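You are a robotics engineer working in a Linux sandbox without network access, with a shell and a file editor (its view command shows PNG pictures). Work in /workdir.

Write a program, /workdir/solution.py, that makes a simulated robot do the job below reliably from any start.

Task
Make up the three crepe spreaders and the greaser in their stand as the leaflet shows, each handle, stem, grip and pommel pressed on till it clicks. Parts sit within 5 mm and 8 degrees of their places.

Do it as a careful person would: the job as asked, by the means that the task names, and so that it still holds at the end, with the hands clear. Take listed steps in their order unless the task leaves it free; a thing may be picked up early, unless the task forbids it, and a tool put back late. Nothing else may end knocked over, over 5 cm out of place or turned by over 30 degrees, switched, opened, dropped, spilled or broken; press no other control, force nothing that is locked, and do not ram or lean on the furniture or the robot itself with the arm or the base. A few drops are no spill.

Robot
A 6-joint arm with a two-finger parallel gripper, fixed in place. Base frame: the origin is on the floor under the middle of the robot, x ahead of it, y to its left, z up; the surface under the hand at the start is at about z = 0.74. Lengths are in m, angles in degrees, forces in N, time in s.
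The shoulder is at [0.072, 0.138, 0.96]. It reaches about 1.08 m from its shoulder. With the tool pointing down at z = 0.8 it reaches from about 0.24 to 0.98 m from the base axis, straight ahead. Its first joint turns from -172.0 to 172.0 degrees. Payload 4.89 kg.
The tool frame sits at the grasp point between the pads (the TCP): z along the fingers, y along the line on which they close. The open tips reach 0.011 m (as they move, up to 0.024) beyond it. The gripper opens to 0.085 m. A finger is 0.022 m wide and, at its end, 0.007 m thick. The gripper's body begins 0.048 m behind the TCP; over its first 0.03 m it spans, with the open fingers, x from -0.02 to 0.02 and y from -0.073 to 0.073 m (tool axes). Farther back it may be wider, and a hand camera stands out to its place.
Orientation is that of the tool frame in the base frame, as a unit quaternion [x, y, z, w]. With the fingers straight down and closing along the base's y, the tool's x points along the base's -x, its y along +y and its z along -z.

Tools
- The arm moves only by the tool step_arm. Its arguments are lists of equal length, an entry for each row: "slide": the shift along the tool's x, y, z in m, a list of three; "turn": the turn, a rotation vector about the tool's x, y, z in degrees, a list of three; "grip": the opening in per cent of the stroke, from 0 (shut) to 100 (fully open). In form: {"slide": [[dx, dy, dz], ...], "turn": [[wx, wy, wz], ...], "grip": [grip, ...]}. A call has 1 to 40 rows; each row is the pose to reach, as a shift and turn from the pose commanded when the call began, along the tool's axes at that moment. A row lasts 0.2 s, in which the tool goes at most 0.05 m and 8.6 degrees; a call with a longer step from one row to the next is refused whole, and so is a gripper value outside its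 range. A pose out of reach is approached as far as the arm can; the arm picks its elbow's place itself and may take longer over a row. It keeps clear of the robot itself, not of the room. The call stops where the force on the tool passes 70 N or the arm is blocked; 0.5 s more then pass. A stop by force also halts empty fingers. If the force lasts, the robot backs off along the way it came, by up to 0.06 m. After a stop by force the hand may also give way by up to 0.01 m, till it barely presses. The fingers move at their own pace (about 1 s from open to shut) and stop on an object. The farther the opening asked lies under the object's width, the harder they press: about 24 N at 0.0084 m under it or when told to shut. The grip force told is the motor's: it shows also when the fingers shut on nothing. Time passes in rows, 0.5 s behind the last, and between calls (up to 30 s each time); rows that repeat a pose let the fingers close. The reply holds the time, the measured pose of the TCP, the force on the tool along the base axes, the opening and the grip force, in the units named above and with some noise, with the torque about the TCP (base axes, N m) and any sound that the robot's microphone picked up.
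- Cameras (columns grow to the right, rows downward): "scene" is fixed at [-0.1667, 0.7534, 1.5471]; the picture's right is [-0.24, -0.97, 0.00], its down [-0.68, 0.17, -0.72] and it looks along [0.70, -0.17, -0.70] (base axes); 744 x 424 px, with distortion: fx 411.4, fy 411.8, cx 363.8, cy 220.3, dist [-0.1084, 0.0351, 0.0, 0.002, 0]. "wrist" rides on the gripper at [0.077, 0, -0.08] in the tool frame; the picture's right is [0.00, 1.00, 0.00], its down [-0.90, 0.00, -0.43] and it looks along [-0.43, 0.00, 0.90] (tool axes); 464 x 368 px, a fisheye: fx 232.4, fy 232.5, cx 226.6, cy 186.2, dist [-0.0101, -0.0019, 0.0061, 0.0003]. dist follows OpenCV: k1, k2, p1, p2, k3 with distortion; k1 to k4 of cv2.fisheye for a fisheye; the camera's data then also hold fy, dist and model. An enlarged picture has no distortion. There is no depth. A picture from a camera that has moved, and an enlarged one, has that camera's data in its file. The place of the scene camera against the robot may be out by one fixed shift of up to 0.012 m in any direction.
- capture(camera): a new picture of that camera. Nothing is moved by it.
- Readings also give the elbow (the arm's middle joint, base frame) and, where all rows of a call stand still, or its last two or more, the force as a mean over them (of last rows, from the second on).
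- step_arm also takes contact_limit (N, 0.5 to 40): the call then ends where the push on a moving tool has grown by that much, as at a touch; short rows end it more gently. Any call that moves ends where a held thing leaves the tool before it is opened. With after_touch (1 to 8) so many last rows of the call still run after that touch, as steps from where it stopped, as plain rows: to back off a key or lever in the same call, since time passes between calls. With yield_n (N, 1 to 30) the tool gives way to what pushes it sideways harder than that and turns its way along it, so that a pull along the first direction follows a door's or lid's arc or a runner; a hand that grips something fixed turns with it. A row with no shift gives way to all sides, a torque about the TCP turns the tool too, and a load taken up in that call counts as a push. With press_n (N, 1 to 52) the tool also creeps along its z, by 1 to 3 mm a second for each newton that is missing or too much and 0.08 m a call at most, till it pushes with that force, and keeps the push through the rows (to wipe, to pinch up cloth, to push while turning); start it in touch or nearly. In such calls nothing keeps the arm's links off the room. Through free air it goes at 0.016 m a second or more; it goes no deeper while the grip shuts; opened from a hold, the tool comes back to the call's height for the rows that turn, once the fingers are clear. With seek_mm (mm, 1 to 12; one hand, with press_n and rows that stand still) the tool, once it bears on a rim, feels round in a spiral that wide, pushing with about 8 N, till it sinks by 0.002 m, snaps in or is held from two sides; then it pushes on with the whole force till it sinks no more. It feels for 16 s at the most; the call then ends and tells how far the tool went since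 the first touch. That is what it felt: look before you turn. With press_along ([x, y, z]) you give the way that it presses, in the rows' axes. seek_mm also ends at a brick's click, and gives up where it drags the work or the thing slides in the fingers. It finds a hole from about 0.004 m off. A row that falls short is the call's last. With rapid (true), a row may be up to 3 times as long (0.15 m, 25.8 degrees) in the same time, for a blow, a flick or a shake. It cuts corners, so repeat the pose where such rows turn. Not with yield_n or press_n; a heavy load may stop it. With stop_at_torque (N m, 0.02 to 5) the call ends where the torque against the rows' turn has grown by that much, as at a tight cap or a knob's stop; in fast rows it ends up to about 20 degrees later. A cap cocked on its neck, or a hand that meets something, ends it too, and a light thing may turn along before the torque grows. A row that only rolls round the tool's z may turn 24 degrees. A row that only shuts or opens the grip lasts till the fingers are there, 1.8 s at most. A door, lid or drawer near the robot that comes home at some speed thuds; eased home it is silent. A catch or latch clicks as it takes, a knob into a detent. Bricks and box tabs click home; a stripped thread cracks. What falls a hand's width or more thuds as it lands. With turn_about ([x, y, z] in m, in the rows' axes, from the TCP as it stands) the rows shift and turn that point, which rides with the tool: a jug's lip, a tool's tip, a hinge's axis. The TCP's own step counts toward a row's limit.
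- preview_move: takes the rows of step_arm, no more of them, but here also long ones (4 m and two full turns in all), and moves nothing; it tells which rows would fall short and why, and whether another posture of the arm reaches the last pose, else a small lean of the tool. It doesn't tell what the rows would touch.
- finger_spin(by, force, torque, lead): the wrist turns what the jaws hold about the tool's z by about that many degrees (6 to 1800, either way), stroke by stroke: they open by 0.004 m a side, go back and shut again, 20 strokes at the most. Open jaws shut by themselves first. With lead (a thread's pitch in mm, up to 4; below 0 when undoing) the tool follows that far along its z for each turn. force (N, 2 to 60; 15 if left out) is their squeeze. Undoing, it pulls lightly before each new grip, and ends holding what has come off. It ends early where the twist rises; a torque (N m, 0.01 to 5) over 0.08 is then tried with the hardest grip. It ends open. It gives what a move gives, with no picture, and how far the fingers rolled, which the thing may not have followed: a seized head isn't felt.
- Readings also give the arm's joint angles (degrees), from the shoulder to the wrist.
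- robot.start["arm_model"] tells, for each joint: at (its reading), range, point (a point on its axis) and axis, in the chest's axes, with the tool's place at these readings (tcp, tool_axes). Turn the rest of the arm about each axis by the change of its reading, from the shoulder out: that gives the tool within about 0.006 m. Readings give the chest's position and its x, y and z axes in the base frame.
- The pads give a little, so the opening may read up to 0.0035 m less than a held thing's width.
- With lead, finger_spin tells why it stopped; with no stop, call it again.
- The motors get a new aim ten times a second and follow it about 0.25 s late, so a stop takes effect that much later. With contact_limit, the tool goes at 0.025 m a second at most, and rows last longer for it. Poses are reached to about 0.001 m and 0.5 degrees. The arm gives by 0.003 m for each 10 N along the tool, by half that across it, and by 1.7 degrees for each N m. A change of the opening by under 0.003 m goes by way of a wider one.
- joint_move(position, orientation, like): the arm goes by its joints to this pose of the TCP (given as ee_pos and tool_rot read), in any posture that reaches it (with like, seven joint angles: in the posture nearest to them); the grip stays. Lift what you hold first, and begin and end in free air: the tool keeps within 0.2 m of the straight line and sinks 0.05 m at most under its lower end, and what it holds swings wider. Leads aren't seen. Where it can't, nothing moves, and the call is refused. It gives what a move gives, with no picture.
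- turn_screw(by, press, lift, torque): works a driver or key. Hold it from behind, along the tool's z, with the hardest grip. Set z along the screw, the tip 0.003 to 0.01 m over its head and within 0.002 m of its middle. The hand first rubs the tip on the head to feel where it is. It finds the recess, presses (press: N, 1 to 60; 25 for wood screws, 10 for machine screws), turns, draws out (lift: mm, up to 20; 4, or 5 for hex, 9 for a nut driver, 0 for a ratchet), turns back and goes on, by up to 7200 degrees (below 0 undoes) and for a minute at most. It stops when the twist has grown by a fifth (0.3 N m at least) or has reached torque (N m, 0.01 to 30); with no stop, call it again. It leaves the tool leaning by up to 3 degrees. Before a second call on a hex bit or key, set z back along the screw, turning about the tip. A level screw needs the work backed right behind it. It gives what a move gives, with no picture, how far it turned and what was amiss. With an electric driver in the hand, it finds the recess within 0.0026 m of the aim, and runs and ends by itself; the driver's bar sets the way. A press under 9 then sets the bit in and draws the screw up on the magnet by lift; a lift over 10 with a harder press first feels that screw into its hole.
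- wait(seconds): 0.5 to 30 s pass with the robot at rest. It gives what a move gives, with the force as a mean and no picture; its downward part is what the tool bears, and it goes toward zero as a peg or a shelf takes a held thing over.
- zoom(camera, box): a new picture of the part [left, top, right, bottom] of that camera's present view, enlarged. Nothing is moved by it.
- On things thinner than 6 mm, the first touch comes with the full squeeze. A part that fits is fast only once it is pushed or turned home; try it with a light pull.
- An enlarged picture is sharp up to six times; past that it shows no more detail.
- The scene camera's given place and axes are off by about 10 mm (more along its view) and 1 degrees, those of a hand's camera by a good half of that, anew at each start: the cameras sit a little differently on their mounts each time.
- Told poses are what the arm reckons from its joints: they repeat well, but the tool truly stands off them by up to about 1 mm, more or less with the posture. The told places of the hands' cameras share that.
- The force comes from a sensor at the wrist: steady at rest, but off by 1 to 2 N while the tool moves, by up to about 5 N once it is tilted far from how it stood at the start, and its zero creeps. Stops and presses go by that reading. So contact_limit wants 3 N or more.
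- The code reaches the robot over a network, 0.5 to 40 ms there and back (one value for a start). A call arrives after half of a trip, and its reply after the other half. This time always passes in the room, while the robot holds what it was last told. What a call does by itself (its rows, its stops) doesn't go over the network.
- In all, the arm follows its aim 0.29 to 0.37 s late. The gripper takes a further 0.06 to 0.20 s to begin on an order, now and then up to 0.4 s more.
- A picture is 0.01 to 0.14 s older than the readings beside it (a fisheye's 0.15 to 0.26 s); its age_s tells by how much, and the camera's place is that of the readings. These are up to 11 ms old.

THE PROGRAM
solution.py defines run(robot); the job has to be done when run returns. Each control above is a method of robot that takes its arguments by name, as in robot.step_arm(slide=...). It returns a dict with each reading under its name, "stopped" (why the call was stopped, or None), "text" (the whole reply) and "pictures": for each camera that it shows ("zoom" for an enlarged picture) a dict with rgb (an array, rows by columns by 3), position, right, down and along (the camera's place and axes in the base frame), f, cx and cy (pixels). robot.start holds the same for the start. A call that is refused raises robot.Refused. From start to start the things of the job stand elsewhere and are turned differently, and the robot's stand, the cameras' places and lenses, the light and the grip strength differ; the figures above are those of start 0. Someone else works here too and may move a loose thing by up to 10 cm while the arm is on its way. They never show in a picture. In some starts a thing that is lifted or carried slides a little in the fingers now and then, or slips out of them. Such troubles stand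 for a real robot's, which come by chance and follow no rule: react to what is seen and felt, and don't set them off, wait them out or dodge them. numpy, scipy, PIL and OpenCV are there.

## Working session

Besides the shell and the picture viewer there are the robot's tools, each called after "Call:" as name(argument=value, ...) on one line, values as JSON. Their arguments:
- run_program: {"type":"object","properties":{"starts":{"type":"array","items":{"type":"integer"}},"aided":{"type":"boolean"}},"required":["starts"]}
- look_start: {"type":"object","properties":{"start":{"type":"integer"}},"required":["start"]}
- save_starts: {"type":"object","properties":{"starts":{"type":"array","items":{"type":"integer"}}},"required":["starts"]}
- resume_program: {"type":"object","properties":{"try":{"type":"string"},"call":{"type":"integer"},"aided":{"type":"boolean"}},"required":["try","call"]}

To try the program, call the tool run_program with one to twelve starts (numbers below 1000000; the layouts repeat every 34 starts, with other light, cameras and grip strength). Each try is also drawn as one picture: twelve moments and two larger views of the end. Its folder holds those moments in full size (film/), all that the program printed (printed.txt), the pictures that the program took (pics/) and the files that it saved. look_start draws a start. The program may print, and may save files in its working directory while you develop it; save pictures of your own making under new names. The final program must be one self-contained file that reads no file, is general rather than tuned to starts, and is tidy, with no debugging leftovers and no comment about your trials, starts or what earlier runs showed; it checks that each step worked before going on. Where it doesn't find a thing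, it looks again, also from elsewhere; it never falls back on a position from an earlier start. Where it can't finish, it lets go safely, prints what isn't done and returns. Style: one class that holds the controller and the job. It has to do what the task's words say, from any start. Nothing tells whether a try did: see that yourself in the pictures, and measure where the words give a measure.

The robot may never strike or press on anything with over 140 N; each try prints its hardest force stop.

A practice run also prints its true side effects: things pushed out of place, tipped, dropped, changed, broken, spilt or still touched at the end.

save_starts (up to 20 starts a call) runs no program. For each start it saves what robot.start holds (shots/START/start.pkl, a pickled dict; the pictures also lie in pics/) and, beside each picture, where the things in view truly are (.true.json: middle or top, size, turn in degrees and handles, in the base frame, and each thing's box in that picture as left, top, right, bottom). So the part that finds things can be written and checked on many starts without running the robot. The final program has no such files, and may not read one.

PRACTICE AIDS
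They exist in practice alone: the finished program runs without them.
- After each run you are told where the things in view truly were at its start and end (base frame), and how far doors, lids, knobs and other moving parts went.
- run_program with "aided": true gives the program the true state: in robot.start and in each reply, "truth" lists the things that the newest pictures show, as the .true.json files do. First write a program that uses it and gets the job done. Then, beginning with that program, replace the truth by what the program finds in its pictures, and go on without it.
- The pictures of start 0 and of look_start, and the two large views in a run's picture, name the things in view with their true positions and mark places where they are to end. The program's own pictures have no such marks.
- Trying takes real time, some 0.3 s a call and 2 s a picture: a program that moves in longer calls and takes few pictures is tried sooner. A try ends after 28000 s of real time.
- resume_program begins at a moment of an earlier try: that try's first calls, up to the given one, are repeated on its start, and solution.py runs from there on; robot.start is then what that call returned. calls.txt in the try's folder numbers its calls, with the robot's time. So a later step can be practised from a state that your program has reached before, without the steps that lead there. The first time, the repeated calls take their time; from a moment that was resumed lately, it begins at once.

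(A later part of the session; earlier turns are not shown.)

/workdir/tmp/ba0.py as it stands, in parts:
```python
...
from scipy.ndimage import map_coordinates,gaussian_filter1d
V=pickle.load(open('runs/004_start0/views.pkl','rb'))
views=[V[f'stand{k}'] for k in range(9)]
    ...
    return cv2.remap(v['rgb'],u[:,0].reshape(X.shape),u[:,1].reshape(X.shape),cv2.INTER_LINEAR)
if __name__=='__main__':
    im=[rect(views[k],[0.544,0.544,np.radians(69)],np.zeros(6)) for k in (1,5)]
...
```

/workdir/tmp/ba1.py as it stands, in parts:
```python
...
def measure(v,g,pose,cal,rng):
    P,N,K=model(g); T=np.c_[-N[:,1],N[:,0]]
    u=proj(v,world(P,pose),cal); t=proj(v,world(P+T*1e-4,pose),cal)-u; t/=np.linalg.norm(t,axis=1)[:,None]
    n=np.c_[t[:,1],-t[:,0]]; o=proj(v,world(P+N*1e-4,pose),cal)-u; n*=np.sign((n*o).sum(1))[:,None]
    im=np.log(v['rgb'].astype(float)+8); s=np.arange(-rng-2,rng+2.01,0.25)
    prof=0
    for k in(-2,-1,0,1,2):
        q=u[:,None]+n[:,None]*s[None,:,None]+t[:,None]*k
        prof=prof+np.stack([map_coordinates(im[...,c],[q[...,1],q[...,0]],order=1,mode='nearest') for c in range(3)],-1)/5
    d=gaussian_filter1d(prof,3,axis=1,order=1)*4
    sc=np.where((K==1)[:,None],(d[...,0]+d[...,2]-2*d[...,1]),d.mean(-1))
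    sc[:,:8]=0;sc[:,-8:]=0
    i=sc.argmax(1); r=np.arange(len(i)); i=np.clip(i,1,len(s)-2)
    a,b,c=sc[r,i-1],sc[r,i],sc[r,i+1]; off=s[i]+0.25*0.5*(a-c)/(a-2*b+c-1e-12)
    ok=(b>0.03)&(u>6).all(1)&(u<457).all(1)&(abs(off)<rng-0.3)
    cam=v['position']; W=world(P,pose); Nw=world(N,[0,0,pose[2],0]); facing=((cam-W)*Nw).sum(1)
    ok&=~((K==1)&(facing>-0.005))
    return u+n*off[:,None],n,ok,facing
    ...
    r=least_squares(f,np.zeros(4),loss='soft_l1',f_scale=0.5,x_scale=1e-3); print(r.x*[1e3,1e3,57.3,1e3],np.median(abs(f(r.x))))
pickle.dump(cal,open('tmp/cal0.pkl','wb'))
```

```bash
cd /workdir; cut -c1-210 runs/006_start14/printed.txt | sed 's/None {}//' | awk '!/ push/ || /sound|click/ || NR%2==0' ; python3 - <<'E'
import pickle,cv2,numpy as np
V=pickle.load(open('runs/006_start14/views.pkl','rb'))
ks=[k for k in V if 'stand' not in k and 'long spreader bar' not in k and 'medium' not in k]
ims=[V[k]['rgb'][...,::-1] for k in ks]
cv2.imwrite('tmp/a.png',cv2.resize(np.vstack([np.hstack(ims[j::3]) for j in range(3)]),None,fx=0.68,fy=0.68,interpolation=cv2.INTER_AREA))
E
```

```text
long spreader bar shut [462.  532.7 989.8] F [0.6, -1.2, 0.9] T [0.14, 0.05, -0.02] w 0.0 19.0 None {'mean force': [0.55, -1.17, 1.02]}
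touch [572.5 484.1 789.4] F [0.4, -0.4, 1.4] T [0.05, 0.03, 0.01] w 0.0 19.1 stopped in row 20: the force on the tool changed by as much as was asked; the commanded pose now lies on the row's line, as far along
{'name': 'long spreader bar', 'centre': [0.227, 0.769, 0.76], 'size': [0.018, 0.18, 0.04], 'yaw': -145.0, 'tilt': 0, 'foot_top_z': [0.74, 0.78]}
medium spreader bar shut [404.4 670.7 787.8] F [1.0, 0.1, 0.4] T [0.01, 0.14, 0.0] w 0.018 24.3 None {'mean force': [0.97, -0.09, 0.79]}
touch [524.  531.  802.4] F [0.5, 0.1, 0.9] T [-0.05, 0.07, 0.0] w 0.018 24.5 stopped in row 13: the force on the tool changed by as much as was asked; the commanded pose now lies on the row's line, as far alon
{'name': 'medium spreader bar', 'centre': [0.524, 0.531, 0.774], 'size': [0.018, 0.15, 0.04], 'yaw': -45.0, 'tilt': 0, 'foot_top_z': [0.754, 0.794]}
short spreader bar shut [380.4 755.5 788. ] F [0.2, -0.9, 0.5] T [0.13, 0.0, -0.04] w 0.018 24.5 None {'mean force': [0.01, -0.79, 0.55]}
touch [476.5 578.7 818.4] F [0.9, -1.5, 1.4] T [0.19, 0.14, -0.01] w 0.018 25.2 stopped in row 5: the force on the tool changed by as much as was asked; the commanded pose now lies on the row's line, as far alo
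{'name': 'short spreader bar', 'centre': [0.476, 0.578, 0.782], 'size': [0.018, 0.12, 0.04], 'yaw': -45.0, 'tilt': 8, 'foot_top_z': [0.754, 0.81]}
long spreader handle shut [780.4 320.6 917.8] F [0.4, -1.2, 0.3] T [0.16, 0.02, 0.01] w 0.0129 25.1 None {'mean force': [0.45, -0.99, 0.44]}
touch [226.8 768.7 945.2] F [0.3, -0.4, -0.5] T [0.04, 0.03, 0.0] w 0.0129 25.4 stopped in row 7: the force on the tool changed by as much as was asked; the commanded pose now lies on the row's line, as far alo
 push [226.8 768.8 945.2] F [0.5, -0.7, 0.5] T [0.06, 0.06, -0.01] w 0.0129 25.1 None {'mean force': [0.42, -0.75, 0.17]}
 push [226.8 769.  945.1] F [0.3, -0.5, 4.8] T [-0.08, 0.03, -0.01] w 0.0129 25.2 None {'mean force': [0.47, -0.75, 4.79]}
 push [226.7 768.5 942.3] F [0.4, -0.3, 3.9] T [-0.02, 0.01, -0.03] w 0.0129 24.7 None {'mean force': [0.28, -0.32, 3.83]}
 push [226.9 768.5 941.8] F [0.2, -0.5, 5.7] T [-0.06, 0.01, -0.02] w 0.0129 25.0 None {'mean force': [0.11, -0.35, 5.85]}
 push [226.9 768.5 941. ] F [0.2, -1.0, 8.3] T [-0.05, 0.05, -0.01] w 0.0129 25.2 None {'mean force': [0.11, -0.91, 8.14]}
 push [227.2 768.8 940.5] F [0.4, -1.5, 11.4] T [-0.03, 0.09, -0.02] w 0.0129 24.6 None {'mean force': [-0.03, -1.06, 11.12]}
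 push [227.5 769.4 939.5] F [0.0, -1.5, 13.3] T [-0.04, 0.03, -0.02] w 0.0129 25.0 None {'mean force': [0.19, -1.29, 13.23]}
back [227.2 768.7 939.6] F [-0.3, -1.2, -0.1] T [0.16, -0.05, -0.03] w 0.0129 25.0 None {'mean force': [0.3, -0.89, -0.13]}
{'name': 'long spreader handle', 'centre': [0.226, 0.768, 0.855], 'size': [0.013, 0.013, 0.174], 'yaw': -33.0, 'tilt': 0, 'foot_top_z': [0.767, 0.942]}
blue grip shut [740.3 544.1 769.8] F [0.2, -0.6, 1.3] T [0.06, 0.0, -0.02] w 0.0224 24.8 None {'mean force': [0.34, -0.73, 1.02]}
touch [226.1 768.1 945.3] F [0.6, -0.8, 1.4] T [0.13, -0.02, -0.01] w 0.0224 25.1 stopped in row 19: the force on the tool changed by as much as was asked; the commanded pose now lies on the row's line, as far 
 push [226.2 768.1 945.3] F [0.6, -0.9, 3.0] T [0.12, 0.03, -0.01] w 0.0224 24.9 None {'mean force': [0.55, -0.69, 2.96]}
 push [226.  768.2 945.3] F [0.5, -1.0, 7.0] T [0.06, 0.0, 0.0] w 0.0224 24.8 None {'mean force': [0.84, -0.7, 6.62]}
 push [226.3 768.4 945.2] F [0.2, -0.8, 10.6] T [-0.04, 0.01, -0.03] w 0.0224 25.1 None {'mean force': [0.32, -0.88, 10.4]}
 push [226.1 768.1 943.7] F [0.3, -1.0, 11.1] T [0.02, 0.05, -0.01] w 0.0224 24.7 None {'mean force': [0.1, -1.07, 10.97]}
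 push [226.1 768.5 943.6] F [-0.3, -2.1, 13.7] T [0.08, 0.01, -0.01] w 0.0224 24.4 None {'mean force': [-0.23, -1.78, 13.53]}
 push [225.9 768.7 943.6] F [0.3, -1.9, 17.1] T [0.06, 0.09, 0.01] w 0.0224 24.9 None {'mean force': [0.21, -1.87, 16.75]}
 push [225.7 768.1 943.4] F [0.3, -1.6, 20.2] T [0.07, 0.04, 0.01] w 0.0224 25.0 None {'mean force': [0.14, -1.63, 20.21]}
back [225.8 768.1 943.4] F [0.5, 0.1, 7.2] T [0.17, -0.07, -0.02] w 0.0224 24.6 None {'mean force': [0.31, -0.03, 8.05]}
{'name': 'blue grip', 'centre': [0.226, 0.769, 0.931], 'size': [0.023, 0.023, 0.034], 'yaw': 69.0, 'tilt': 0, 'foot_top_z': [0.914, 0.948]}
felt puck shut [378.6 383.5 773.7] F [-2.1, -1.6, 7.6] T [0.07, 0.3, 0.02] w 0.0428 21.6 None {'mean force': [-0.72, -1.38, 4.91]}
touch [624.8 430.5 794.8] F [0.8, -0.8, 0.5] T [0.09, 0.1, -0.01] w 0.0428 20.8 stopped in row 10: the force on the tool changed by as much as was asked; the commanded pose now lies on the row's line, as far al
{'name': 'felt puck', 'centre': [0.626, 0.43, 0.775], 'size': [0.055, 0.055, 0.028], 'yaw': -98.0, 'tilt': 0, 'foot_top_z': [0.761, 0.789]}
greaser stem shut [875.  256.9 834.8] F [0.5, -1.6, 0.8] T [0.17, 0.06, 0.01] w 0.0119 25.2 None {'mean force': [0.39, -1.66, 0.67]}
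touch [625.4 429.6 862.1] F [0.5, -0.7, 0.7] T [0.13, 0.09, -0.01] w 0.0119 24.2 stopped in row 6: the force on the tool changed by as much as was asked; the commanded pose now lies on the row's line, as far al
 push [625.1 430.  861.4] F [0.2, 0.0, 3.4] T [0.09, 0.14, -0.01] w 0.0119 24.5 None {'mean force': [0.18, -0.13, 3.09]}
 push [625.6 429.8 858.3] F [-0.1, -0.7, -0.1] T [0.12, 0.17, -0.03] w 0.0119 25.1 None {'mean force': [-0.2, -0.72, -0.08]}
 push [625.2 429.7 856.3] F [-0.4, 0.3, -0.2] T [-0.04, 0.08, 0.01] w 0.0119 25.1 None {'mean force': [-0.33, 0.09, 0.11]}
 push [625.3 430.  854. ] F [1.0, -0.7, 0.4] T [0.13, 0.25, -0.01] w 0.0119 24.8 None {'mean force': [0.08, -0.49, 0.64]}
 push [625.2 429.9 852.9] F [0.5, -0.5, 0.2] T [0.07, 0.1, 0.0] w 0.0119 25.1 None {'mean force': [0.63, -0.36, 0.24]}
 push [625.3 430.  850.4] F [0.5, -0.4, 0.8] T [0.04, 0.08, -0.01] w 0.0119 24.6 None {'mean force': [0.48, -0.31, 0.56]}
 push [625. 430. 849.] F [0.7, -0.8, 2.7] T [0.09, 0.13, -0.01] w 0.0119 24.8 None {'mean force': [0.54, -1.01, 2.56]}
back [625.7 429.9 856.4] F [0.0, -0.2, -0.4] T [0.02, 0.09, 0.0] w 0.0119 25.2 None {'mean force': [0.01, -0.53, -0.43]}
{'name': 'greaser stem', 'centre': [0.626, 0.43, 0.811], 'size': [0.052, 0.052, 0.074], 'yaw': 69.0, 'tilt': 0, 'foot_top_z': [0.774, 0.848]}
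black pommel shut [701.4 158.3 769.9] F [0.7, -0.8, 0.4] T [0.12, 0.07, 0.0] w 0.0326 24.9 None {'mean force': [0.62, -0.96, 0.58]}
touch [625.3 429.9 861.5] F [-0.9, -1.4, -0.3] T [0.11, 0.22, -0.03] w 0.0326 25.2 stopped in row 13: the force on the tool changed by as much as was asked; the commanded pose now lies on the row's line, as far
 push [625.5 429.6 861.4] F [-1.0, -1.1, 3.6] T [0.04, 0.19, -0.03] w 0.0326 25.1 None {'mean force': [-1.32, -0.91, 3.18]}
 push [625.4 429.9 861.3] F [-2.0, -0.6, 7.2] T [-0.1, 0.16, -0.03] w 0.0326 25.4 None {'mean force': [-1.88, -0.64, 7.24]}
 push [625.8 430.2 861.2] F [-4.3, -1.1, 11.7] T [-0.14, 0.21, -0.02] w 0.0326 24.8 None {'mean force': [-4.39, -1.27, 11.82]}
 push [625.8 430.4 861.1] F [-4.6, -2.0, 15.9] T [-0.06, 0.19, -0.01] w 0.0326 25.0 None {'mean force': [-4.72, -2.11, 15.51]}
 push [625.6 430.4 861. ] F [-4.0, -2.7, 16.7] T [-0.01, 0.14, -0.02] w 0.0326 25.1 None {'mean force': [-4.15, -2.62, 16.86]}
 push [626.  430.7 860.9] F [-5.3, -3.7, 22.5] T [0.05, 0.1, -0.01] w 0.0326 24.9 None {'mean force': [-5.27, -3.69, 22.13]}
 push [625.9 430.7 860.5] F [-5.0, -3.7, 23.5] T [0.05, 0.16, 0.04] w 0.0326 24.7 None {'mean force': [-5.15, -3.77, 23.59]}
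back [626.  430.6 860.5] F [-1.1, -2.0, 8.5] T [0.09, 0.11, 0.02] w 0.0326 24.5 None {'mean force': [-1.37, -1.96, 9.37]}
{'name': 'black pommel', 'centre': [0.626, 0.43, 0.848], 'size': [0.034, 0.034, 0.033], 'yaw': -57.0, 'tilt': 0, 'foot_top_z': [0.831, 0.864]}
{'spreader stand': {'name': 'spreader stand', 'centre': [0.551, 0.494, 0.756], 'size': [0.3, 0.22, 0.032], 'yaw': -45.0, 'tilt': 0, 'foot_top_z': [0.74, 0.772]}, 'short spreader bar': {'name': 'short spreader b
```

View /workdir/tmp/a.png

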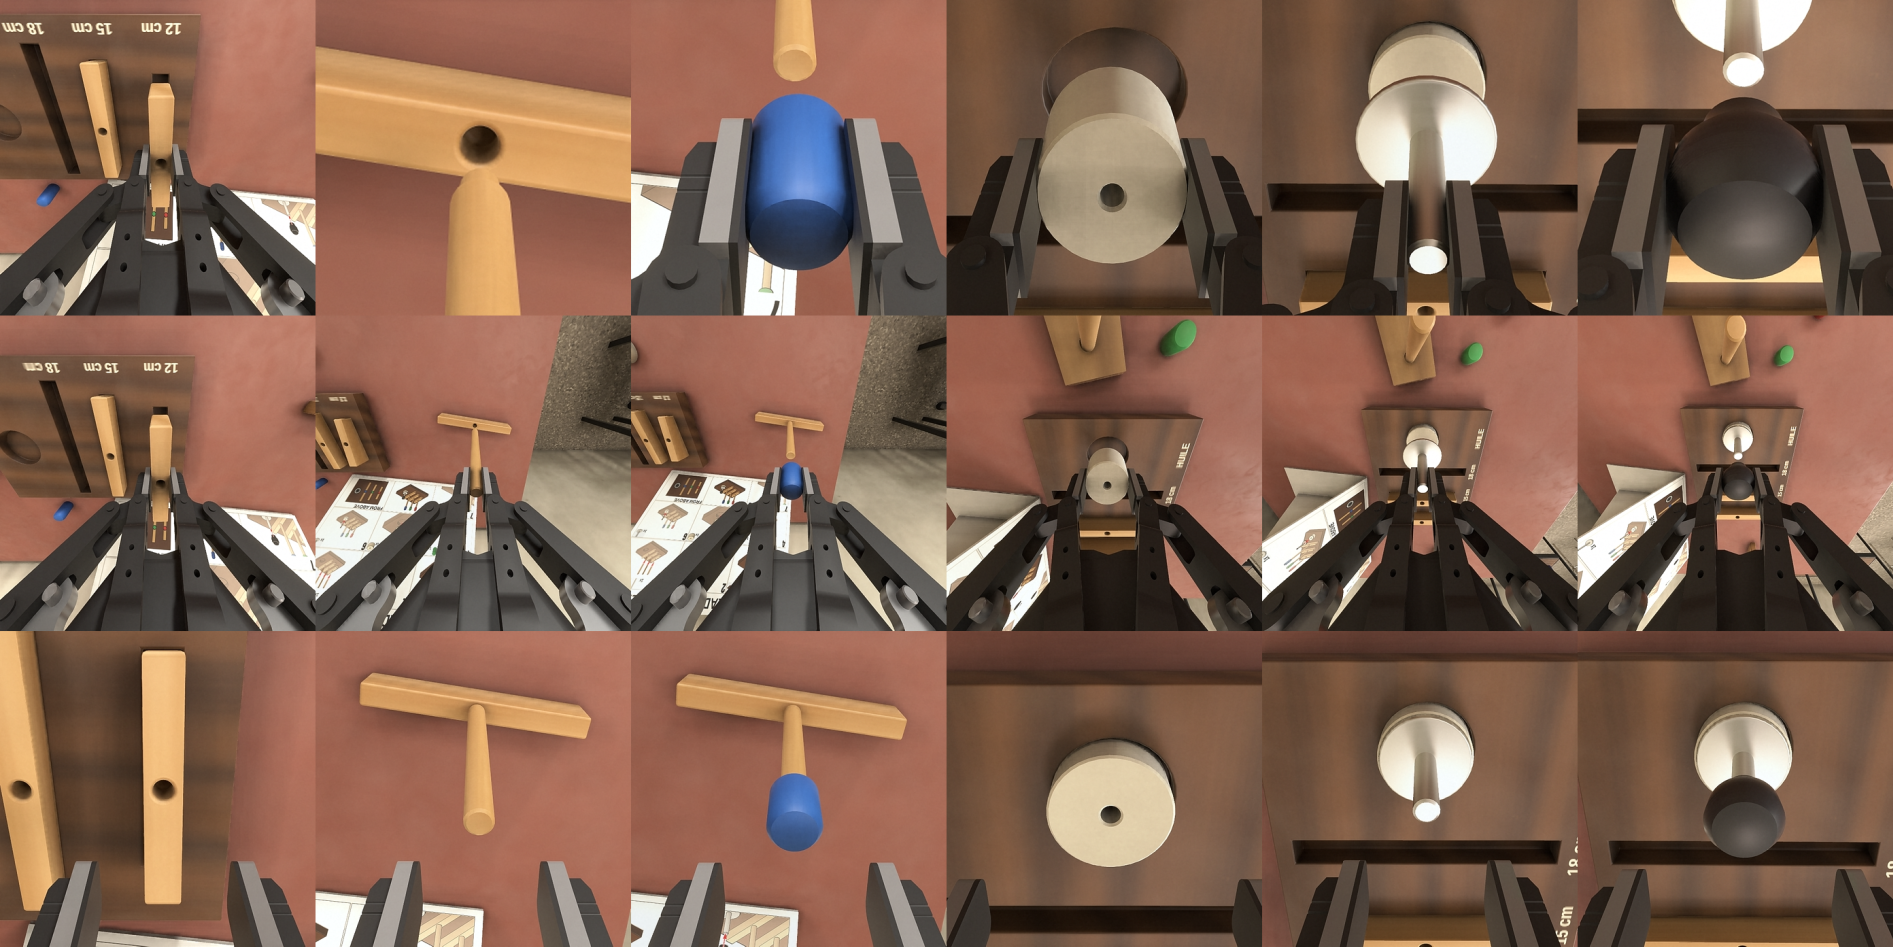

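```bash
cd /workdir; grep -n -i -E "sound|click|heard" runs/006_start14/printed.txt | cut -c1-250; grep -E "^touch" runs/006_start14/printed.txt | head -3 | cut -c100-700;  grep -E " push|touch" runs/006_start14/printed.txt | sed -n 4,34p | cut -c1-50
```

```text
29:touch [226.1 768.1 945.3] F [0.6, -0.8, 1.4] T [0.13, -0.02, -0.01] w 0.0224 25.1 stopped in row 19: the force on the tool changed by as much as was asked; the commanded pose now lies on the row's line, as far along as the tool got {'heard': 'snap
35: push [225.9 767.7 944. ] F [0.4, -0.9, 9.6] T [0.09, 0.03, -0.01] w 0.0224 24.9 None {'mean force': [0.4, -0.78, 10.02], 'heard': 'snap'}
68:touch [625.3 429.9 861.5] F [-0.9, -1.4, -0.3] T [0.11, 0.22, -0.03] w 0.0326 25.2 stopped in row 13: the force on the tool changed by as much as was asked; the commanded pose now lies on the row's line, as far along as the tool got {'heard': 'sna
 force on the tool changed by as much as was asked; the commanded pose now lies on the row's line, as far along as the tool got {'stopped in row 20': "the force on the tool changed by as much as was asked; the commanded pose now lies on the row's line, as far along as the tool got"}
e force on the tool changed by as much as was asked; the commanded pose now lies on the row's line, as far along as the tool got {'stopped in row 13': "the force on the tool changed by as much as was asked; the commanded pose now lies on the row's line, as far along as the tool got"}
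he force on the tool changed by as much as was asked; the commanded pose now lies on the row's line, as far along as the tool got {'stopped in row 5': "the force on the tool changed by as much as was asked; the commanded pose now lies on the row's line, as far along as the tool got"}
touch [226.8 768.7 945.2] F [0.3, -0.4, -0.5] T [0
 push [226.8 768.8 945.2] F [0.5, -0.7, 0.5] T [0.
 push [226.8 769.1 945.2] F [0.5, -0.9, 3.3] T [0.
 push [226.8 769.  945.1] F [0.3, -0.5, 4.8] T [-0
 push [226.8 768.6 943.3] F [0.3, -0.3, 3.7] T [-0
 push [226.7 768.5 942.3] F [0.4, -0.3, 3.9] T [-0
 push [226.8 768.5 942. ] F [0.0, 0.0, 4.3] T [-0.
 push [226.9 768.5 941.8] F [0.2, -0.5, 5.7] T [-0
 push [226.9 768.5 941.3] F [0.2, -1.0, 7.4] T [-0
 push [226.9 768.5 941. ] F [0.2, -1.0, 8.3] T [-0
 push [226.9 768.6 940.6] F [0.0, -1.1, 9.7] T [-0
 push [227.2 768.8 940.5] F [0.4, -1.5, 11.4] T [-
 push [227.4 769.  940.3] F [0.0, -0.8, 12.0] T [-
 push [227.5 769.4 939.5] F [0.0, -1.5, 13.3] T [-
 push [227.7 769.8 937. ] F [0.1, -1.7, 10.5] T [0
touch [226.1 768.1 945.3] F [0.6, -0.8, 1.4] T [0.
 push [226.2 768.1 945.3] F [0.6, -0.9, 3.0] T [0.
 push [226.3 768.1 945.3] F [0.8, -0.7, 5.1] T [0.
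 push [226.  768.2 945.3] F [0.5, -1.0, 7.0] T [0.
 push [226.2 768.3 945.3] F [0.2, -0.7, 8.8] T [-0
 push [226.3 768.4 945.2] F [0.2, -0.8, 10.6] T [-
 push [225.9 767.7 944. ] F [0.4, -0.9, 9.6] T [0.
 push [226.1 768.1 943.7] F [0.3, -1.0, 11.1] T [0
 push [226.1 768.1 943.7] F [0.1, -0.9, 11.1] T [0
 push [226.1 768.5 943.6] F [-0.3, -2.1, 13.7] T [
 push [225.6 768.2 943.6] F [0.3, -1.3, 14.8] T [0
 push [225.9 768.7 943.6] F [0.3, -1.9, 17.1] T [0
 push [226.2 768.2 943.4] F [-0.4, -1.3, 18.3] T [
 push [225.7 768.1 943.4] F [0.3, -1.6, 20.2] T [0
 push [226.3 768.3 943.3] F [-0.2, -1.0, 21.4] T [
touch [624.8 430.5 794.8] F [0.8, -0.8, 0.5] T [0.
```

```bash
cd /workdir; grep -o "{'heard[^}]*}" runs/006_start14/printed.txt | cut -c1-60; mkdir -p src; cat > src/vision.py <<'E'
# ---------------------------------------------------------------- shapes

def lathe(*rings):
    """A convex round body from (radius, height) rings in mm."""
    a = np.linspace(0, 2 * np.pi, 48, endpoint=False)
    cloud = np.concatenate([np.c_[r * np.cos(a), r * np.sin(a), np.full(len(a), z)] for r, z in rings])
    return NS(cloud=cloud * MM, round=True)


def brick(x, y, z, bevel=0.0):
    """A box from its three (low, high) spans in mm, with bevelled edges."""
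    cloud = [[s[k] + (0 if axis == j else bevel * (1 - 2 * k)) for j, (s, k) in enumerate(zip((x, y, z), corner))]
             for corner in np.ndindex(2, 2, 2) for axis in range(3)]
    return NS(cloud=np.unique(cloud, axis=0) * MM, round=False)


def frame(p=(0, 0, 0), R=None):
    T = np.eye(4)
    T[:3, 3] = p
    if R is not None:
        T[:3, :3] = R
    return T


def turn(axis, degrees):
    return Rot.from_rotvec(np.multiply.outer(np.radians(degrees), axis)).as_matrix()


def carry(T, points):
    return points @ T[:3, :3].T + T[:3, 3]


def yaw_of(T):
    return np.degrees(np.arctan2(T[1, 0], T[0, 0]))


def lean_of(T):
    return np.degrees(np.arccos(np.clip(T[2, 2], -1, 1)))


def wrap(degrees):
    return (degrees + 180) % 360 - 180


def nudged(T, x, pivot):
    """T shifted by x[:3] and turned by the rotation vector x[3:] about the pivot."""
    R = Rot.from_rotvec(x[3:]).as_matrix()
    return frame(pivot + x[:3] - R @ pivot, R) @ T


# ---------------------------------------------------------------- pictures

def tints(rgb):
    """Red over green, green over blue and brightness, all as logarithms."""
    log = np.log(np.asarray(rgb, np.float32) + 4)
    return np.stack([log[..., 0] - log[..., 1], log[..., 1] - log[..., 2], log.mean(-1)], -1)


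def likeness(tint, colour):
    """How well tints, taken relative to the table top, match a colour: 0 to 1."""
    low, high = np.array(COLOURS[colour], np.float32).T
    inside = np.minimum(tint - low, high - tint) / np.array([0.05, 0.05, 0.2], np.float32)
    return np.clip(0.5 + inside.min(-1), 0, 1)


def project(view, points):
    q = (points - view.T[:3, 3]) @ view.T[:3, :3]
    x = q[..., :2] / np.maximum(q[..., 2:], 0.004)
    if view.dist is not None:
        r2 = np.minimum((x * x).sum(-1, keepdims=True), 1.6)
        x = x * (1 + view.dist[0] * r2 + view.dist[1] * r2 * r2)
    return x * view.f + view.centre


def ground(view, pixel, z):
    """The point at height z that a pixel of an undistorted picture shows."""
    ray = view.T[:3, :3] @ np.r_[(np.asarray(pixel) - view.centre) / view.f, 1]
    return view.T[:3, 3] + ray * (z - view.T[2, 3]) / min(ray[2], -0.05)


def sample(image, uv):
    """Values of an image at pixel places of any shape; nought outside it."""
    flat = np.clip(uv.reshape(-1, 2), -9, 9999).astype(np.float32)
    rows = np.resize(flat, (max(1, -(-len(flat) // 512)), 512, 2))
    out = cv2.remap(image, rows, None, cv2.INTER_LINEAR)
    return out.reshape((-1,) + image.shape[2:])[:len(flat)].reshape(uv.shape[:-1] + image.shape[2:])


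def paint(view, clouds, grow=0):
    """The mask of what convex clouds of points cover in a picture."""
    mask = np.zeros(view.rgb.shape[:2], np.uint8)
    for cloud in clouds:
        if ((cloud - view.T[:3, 3]) @ view.T[:3, 2]).max() > 0.01:
            corners = np.clip(project(view, cloud), -20000, 20000)
            cv2.fillConvexPoly(mask, cv2.convexHull(np.round(corners).astype(np.int32)), 1)
    if grow:
        kernel = np.ones((2 * abs(grow) + 1,) * 2, np.uint8)
        mask = cv2.dilate(mask, kernel) if grow > 0 else cv2.erode(mask, kernel)
    return mask


def clouds_of(thing, T=None):
    return [carry(thing.T if T is None else T, body.cloud) for body in thing.bodies]


def outline(view, thing, T):
    """Points on a thing's outline and their outward normals in the picture."""
    clouds = clouds_of(thing, T)
    points, normals = [], []
    hulls = [cv2.convexHull(project(view, cloud).astype(np.float32), returnPoints=False)[:, 0] for cloud in clouds]
    for k, (cloud, hull) in enumerate(zip(clouds, hulls)):
        ring = cloud[np.r_[hull, hull[0]]]
        uv = project(view, ring)
        edge = np.diff(uv, axis=0)
        run = np.r_[0, np.cumsum(np.linalg.norm(edge, axis=1) + 1e-9)]
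        at = np.linspace(0, run[-1], int(np.clip(run[-1] / 3, 24, 220)), endpoint=False)
        i = np.searchsorted(run, at, 'right') - 1
        share = ((at - run[i]) / (run[i + 1] - run[i]))[:, None]
        depth = np.maximum((ring - view.T[:3, 3]) @ view.T[:3, 2], 0.004)[:, None]
        share = share * depth[i] / (share * depth[i] + (1 - share) * depth[i + 1])
        point = ring[i] * (1 - share) + ring[i + 1] * share
        normal = edge[i, ::-1] * [1, -1] / (run[i + 1] - run[i])[:, None]
        spot = project(view, point)
        normal *= np.sign(((spot - uv.mean(0)) * normal).sum(1))[:, None]
        free = sample(paint(view, clouds[:k] + clouds[k + 1:], 2), spot) == 0
        points.append(point[free])
        normals.append(normal[free])
    return np.concatenate(points), np.concatenate(normals)


def rims(view, T):
    """Points on the edges of the stand's top, their normals, and which lie on its outer edge."""
    rows = []
    for x, y, w, l in [(x, SEAT_Y, 0.0096, l / 2 + 0.0009) for x, l in SLOTS] + [(0, 0, 0.15, 0.11)]:
        outer = w > 0.1
        for s in (-1, 1):
            rows += [(x + s * w, y + t, s, 0, outer) for t in np.linspace(0.003 - l, l - 0.003, 30)]
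            rows += [(x + t, y + s * l, 0, s, outer) for t in np.linspace(0.003 - w, w - 0.003, 30 if outer else 8)]
    for a in np.linspace(0, 2 * np.pi, 48, endpoint=False):
        rows.append((WELL_X + 0.0285 * np.cos(a), SEAT_Y + 0.0285 * np.sin(a), np.cos(a), np.sin(a), False))
    rows = np.array(rows, float)
    points = carry(T, np.c_[rows[:, :2], np.full(len(rows), STAND_TOP)])
    out = rows[:, 2:4] @ T[:3, :2].T
    spot = project(view, points)
    along = project(view, points + 1e-4 * np.cross(UP, out)) - spot
    normals = along[:, ::-1] * [1, -1] / (np.linalg.norm(along, axis=1)[:, None] + 1e-12)
    normals *= np.sign(((project(view, points + 1e-4 * out) - spot) * normals).sum(1))[:, None]
    outer = rows[:, 4] > 0
    keep = ~outer | (((view.T[:3, 3] - points) * out).sum(1) < -0.005)
    return points[keep], normals[keep], outer[keep]


def edges(view, thing, T, reach, hidden, floor=-np.inf):
    """Where a picture shows a thing's edges, searched within reach (m) of where T puts them."""
    if thing.kind == 'stand':
        points, normals, outer = rims(view, T)
    else:
        points, normals = outline(view, thing, T)
        outer = np.ones(len(points), bool)
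    spot = project(view, points)
    far = np.linalg.norm(points - view.T[:3, 3], axis=1)
    keep = (points[:, 2] > floor) & (sample(1 - hidden, spot) > 0) & (spot.min(1) > 5) & (spot.max(1) < len(hidden) - 6)
    points, normals, outer, spot, far = (a[keep] for a in (points, normals, outer, spot, far))
    if not len(points):
        return NS(points=points, normals=normals, at=spot, good=outer)
    span = float(np.clip(reach * view.f / np.median(far), 2.5, 90))
    steps = np.arange(-span - 3, span + 3.01, 0.5)
    line = spot[:, None] + normals[:, None] * steps[:, None]
    side = (normals[:, ::-1] * [1, -1])[:, None]
    rgb = sum(sample(view.rgb, line + side * k) for k in (-1.2, 0, 1.2)) / 3
    slope = gaussian_filter1d(np.sqrt(rgb + 4), 1.6, axis=1, order=1) * 2
    tint = tints(gaussian_filter1d(rgb, 1.6, axis=1)) - view.table
    if thing.kind == 'stand':
        score = np.where(outer[:, None], slope[..., 0] + slope[..., 2] - 2 * slope[..., 1], slope.mean(-1) * 1.7)
    else:
        like = likeness(tint, thing.colour)
        score = np.linalg.norm(slope, axis=-1) * np.roll(like, 5, 1) * (1 - 0.85 * np.roll(like, -5, 1))
    score[:, :5] = score[:, -5:] = 0
    score *= sample(1 - hidden, line)
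    i = np.clip((score / (1 + (steps / span) ** 2)).argmax(1), 5, len(steps) - 6)
    row = np.arange(len(i))
    sharp = score if thing.kind == 'stand' else np.linalg.norm(slope, axis=-1)
    i = i - 2 + np.stack([sharp[row, i + k] for k in range(-2, 3)]).argmax(0)
    a, b, c = (sharp[row, i + k] for k in (-1, 0, 1))
    offset = steps[i] + np.clip(0.25 * (a - c) / np.minimum(a - 2 * b + c, -1e-6), -0.5, 0.5)
    good = (score.max(1) > 0.12) & (b >= np.maximum(a, c))
    return NS(points=points, normals=normals, at=spot + normals * offset[:, None], good=good)


def fit(views, thing, T, slack, reach, covers=(), floor=-np.inf, axes=np.eye(3)):
    """Fits a thing's pose to its edges in pictures.

    slack tells how far it may be from T: three shifts (m) and three turns (degrees) along the given axes.
    Returns the pose, the share of the visible edge that bears it out, and the length of that edge in points.
    """
    basis = np.kron(np.eye(2), axes) * np.r_[slack[:3], np.radians(slack[3:])]
    pivot = carry(T, thing.middle)
    hidden = [view.hand | paint(view, covers, 3) for view in views]
    x, pose, share, count = np.zeros(6), T, 0.0, 0
    for span in [reach * 0.55 ** k for k in range(12) if reach * 0.55 ** k > 0.0007] + [0.0007] * 2:
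        found = [edges(view, thing, pose, span, mask, floor) for view, mask in zip(views, hidden)]
        count = sum(len(e.good) for e in found)
        if sum(e.good.sum() for e in found) < 8:
            return NS(T=pose, share=0.0, count=count)
        local = [carry(np.linalg.inv(pose), e.points[e.good]) for e in found]

        def misfit(x):
            moved = nudged(T, basis @ x, pivot)
            return np.concatenate([((project(view, carry(moved, p)) - e.at[e.good]) * e.normals[e.good]).sum(1)
                                   for view, p, e in zip(views, local, found)])

        scale = max(0.8, 0.35 * span * views[0].f / np.linalg.norm(pivot - views[0].T[:3, 3]))
        r = misfit(x)
        J = np.stack([misfit(x + 1e-3 * e) - r for e in np.eye(6)], 1) / 1e-3
        step = np.zeros(6)
        for _ in range(6):
            weight = 1 / (1 + ((r + J @ step) / scale) ** 2) ** 1.5 / (2 * scale) ** 2
            step = -np.linalg.solve((J.T * weight) @ J + np.eye(6), (J.T * weight) @ r + x)
        x = x + step
        pose = nudged(T, basis @ x, pivot)
        share = float((abs(misfit(x)) < 2 * scale).sum() / count)
    return NS(T=pose, share=share, count=count)
E
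cat > src/head.py <<'E'
"""Makes up three crepe spreaders and a greaser in their stand, in the order of the leaflet."""
from types import SimpleNamespace as NS

import cv2
import numpy as np
from scipy.ndimage import gaussian_filter1d
from scipy.optimize import least_squares
from scipy.spatial.transform import Rotation as Rot

MM = 0.001
UP = np.array([0.0, 0.0, 1.0])

# The stand, in its own frame: (x, bar length) of each slot, the well, and their heights.
SLOTS = ((-0.112, 0.12), (-0.045, 0.15), (0.022, 0.18))
WELL_X, SEAT_Y = 0.098, 0.006
STAND_TOP, SLOT_FLOOR, WELL_FLOOR = 0.032, 0.014, 0.021

# Spans of the three tints of each colour, relative to the table top.
COLOURS = {
    'table': ((-0.07, 0.14), (-0.09, 0.09), (-1.2, 0.6)),
    'stand': ((-0.32, -0.05), (-0.02, 0.27), (-2.5, -0.1)),
    'wood': ((-0.36, 0.06), (0.16, 0.7), (-0.12, 2)),
    'rack': ((-0.3, 0.06), (0.2, 0.7), (-0.8, 2)),
    'red': ((0.25, 2), (-0.3, 0.3), (-2, 2)),
    'green': ((-2, -0.55), (0.1, 1.2), (-2, 2)),
    'blue': ((-2, -0.45), (-2, -0.33), (-2, 2)),
    'black': ((-0.6, -0.17), (-0.35, 0.02), (-3, -0.15)),
    'pale': ((-0.55, -0.22), (-0.2, 0.14), (-0.15, 2)),
    'steel': ((-0.6, -0.14), (-0.25, 0.14), (-0.7, 2)),
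}


E
cat > tmp/prof.py <<'E'
import pickle
exec(open('src/head.py').read()+open('src/vision.py').read())
np.set_printoptions(precision=2,suppress=True,linewidth=160)
def mkview(p,cal,table):
    C=np.array([p['right'],p['down'],p['along']]).T; u,_,w=np.linalg.svd(C)
    T=frame(p['position'],u@w)@frame(cal[:3],Rot.from_rotvec(cal[3:6]).as_matrix())
    return NS(T=T,f=p['f'],centre=np.array([p['cx'],p['cy']]),dist=None,rgb=p['rgb'].astype(np.float32),table=np.array(table,np.float32),hand=np.zeros((464,464),np.uint8))
def draw(v,th,T):
    im=v.rgb.astype(np.uint8)[...,::-1].copy()
    for q in project(v,outline(v,th,T)[0]): cv2.circle(im,tuple(np.round(q*16).astype(int)),8,(255,255,0),-1,shift=4)
    return im
def thing(kind,colour,*b): 
    c=np.concatenate([x.cloud for x in b]); return NS(kind=kind,colour=colour,bodies=b,middle=(c.min(0)+c.max(0))/2)
if __name__=='__main__':
  V=pickle.load(open('runs/004_start0/views.pkl','rb')); cal=pickle.load(open('tmp/cal0.pkl','rb'))
  vs=lambda n:[mkview(V[k],cal,[0.41,0.12,4.73]) for k in V if k.startswith(n)]
  ims=[]
  def shape(views,make,g,P,yaw=0,floor=-9):
    T=frame(P,turn(UP,yaw)); g=np.array(g,float); g0=g.copy()
    r=fit(views,make(g),T,[0.005,0.005,0.0002,0.01,0.01,2 if yaw else 0.01],0.004,floor=floor);T=r.T
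    for it in range(6):
        E=[edges(v,make(g),T,0.0008,v.hand,floor) for v in views]
        def res(x):
            th=make(x[3:]); TT=frame(x[:3]*1e-3)@T; out=[]
            for v,e in zip(views,E):
                hs=[cv2.convexHull(project(v,c).astype(np.float32)) for c in clouds_of(th,TT)]
                out+=[max(cv2.pointPolygonTest(h,tuple(map(float,q)),True) for h in hs) for q in e.at[e.good]]
            return np.r_[out,(x[3:]-g0)*0.7,x[2]*5]
        s=least_squares(res,np.r_[0,0,0,g],loss='soft_l1',f_scale=0.4,diff_step=None,jac=lambda x:np.stack([(res(x+0.02*e)-res(x-0.02*e))/0.04 for e in np.eye(len(x))],1),max_nfev=8)
        g=s.x[3:]; T=frame(s.x[:3]*1e-3)@T
    r=fit(views,make(g),T,[0.005,0.005,0.001,0.01,0.01,2 if yaw else 0.01],0.002,floor=floor)
    print(g,r.T[:3,3]*1e3,r.share,r.count,np.median(abs(s.fun)))
    ims.extend(draw(v,make(g),r.T) for v in views)
  shape(vs('green'),lambda g:thing('g','green',lathe((g[0],0),(g[1],g[2]),(g[1],g[3]),(g[4],g[5]))),[10.5,11.5,1.5,30,9.5,34],[0.659,0.216,0.74])
  shape(vs('black'),lambda g:thing('g','black',lathe((g[0],0),(g[0],g[1])),lathe((g[0],g[1]),(g[2],g[3]),(g[4],g[5]),(g[6],g[7]))),[10,6,16,15,17,24,13,33],[0.705,0.3,0.74])
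  shape(vs('greaser'),lambda g:thing('g','steel',lathe((g[0]-0.6,16),(g[0],16.6),(g[0],g[1]-0.6),(g[0]-0.6,g[1])),lathe((g[2],19),(g[2],73),(g[3],g[4]))),[26,19,6,5,74],[0.904,0.362,0.76])
  shape(vs('short spreader bar')[:1],lambda g:thing('g','wood',brick((-60,60),(-9,9),(0,40),g[0])),[1],[0.303,0.715,0.74],19)
  ims+=[ims[0]*0]*(6-len(ims))
  cv2.imwrite('tmp/a.png',np.vstack([np.hstack(ims[:3]),np.hstack(ims[3:6])]))
E
python3 tmp/prof.py
```

```text
{'heard': 'snap', 'stopped in row 19': "the force on the too
{'heard': 'snap, snap', 'stopped in row 13': "the force on t
[10.51 11.56  1.97 29.03  9.5  32.74] [659.83 215.36 740.28] 0.9795454545454545 440 0.34366267056116706
[ 8.91  5.31 14.74 14.25 16.79 22.12 13.33 31.73] [706.45 299.2  739.62] 0.5926724137931034 464 1.1691973696597413
[25.98 19.34  5.96  4.97 74.43] [903.03 363.65 760.63] 0.924924924924925 333 0.18858390892774113
[1.14] [304.59 714.93 740.61] 0.9227272727272727 220 0.15529826799185
```

View /workdir/tmp/a.png

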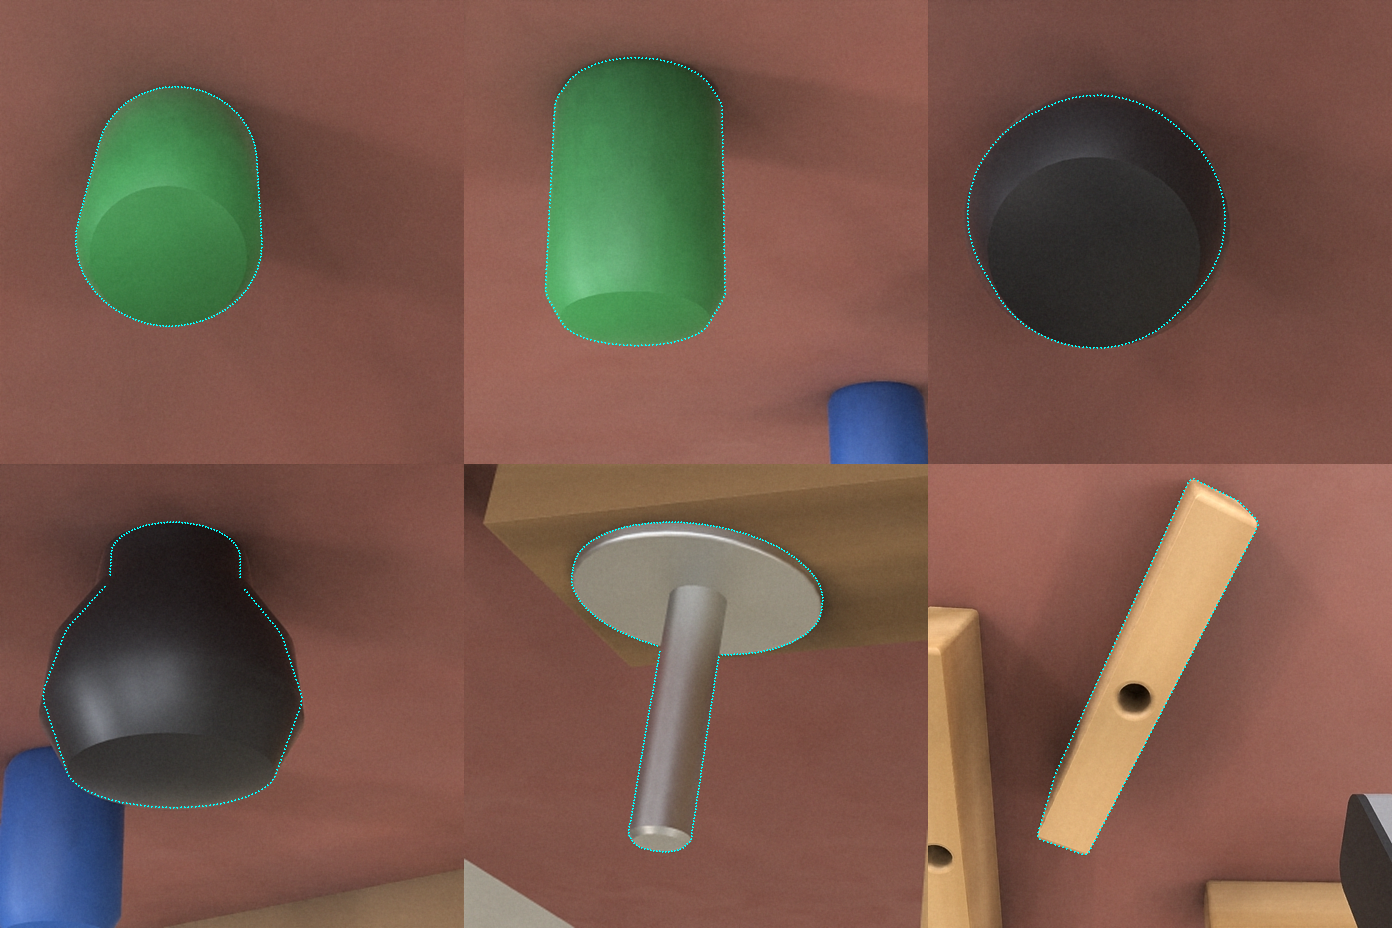

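```bash
cd /workdir; python3 - <<'E'
s=open('src/vision.py').read()
s=s.replace("""    span = float(np.clip(reach * view.f / np.median(far), 2.5, 90))
    steps = np.arange(-span - 3, span + 3.01, 0.5)
""","""    scale = view.f / np.median(far)
    span = float(np.clip(reach * scale, 2.5, 90))
    deep = int(np.clip(0.005 * scale, 6, 60))
    steps = np.arange(-span - deep / 2, span + 3.01, 0.5)
""")
s=s.replace("""        score = np.linalg.norm(slope, axis=-1) * np.roll(like, 5, 1) * (1 - 0.85 * np.roll(like, -5, 1))
    score[:, :5] = score[:, -5:] = 0
""","""        within = np.max([np.roll(like, k, 1) for k in np.linspace(4, deep, 4).astype(int)], 0)
        score = np.linalg.norm(slope, axis=-1) * within * (1 - 0.85 * np.roll(like, -5, 1))
    score[:, :deep] = score[:, -5:] = 0
""")
open('src/vision.py','w').write(s)
E
sed -i 's/\[10,6,16,15,17,24,13,33\]/[9.2,6,15.8,14,17,24,13,32.5]/' tmp/prof.py; python3 tmp/prof.py; python3 - <<'E'
import cv2
a=cv2.imread('tmp/a.png'); cv2.imwrite('tmp/a.png',cv2.hconcat([a[:464,928:],a[464:,:464]]))
E
```

```text
[10.51 11.57  1.96 29.04  9.5  32.76] [659.83 215.37 740.27] 0.9977272727272727 440 0.34679059113933586
[10.04  4.11 15.28 12.76 17.06 22.35 13.08 31.33] [706.54 299.31 740.34] 0.8441558441558441 462 0.5823619742601089
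[26.   19.32  5.97  4.97 74.42] [903.04 363.65 760.63] 0.9819819819819819 333 0.1926378531211134
[1.08] [304.59 714.94 740.54] 1.0 220 0.14349440052939244
```

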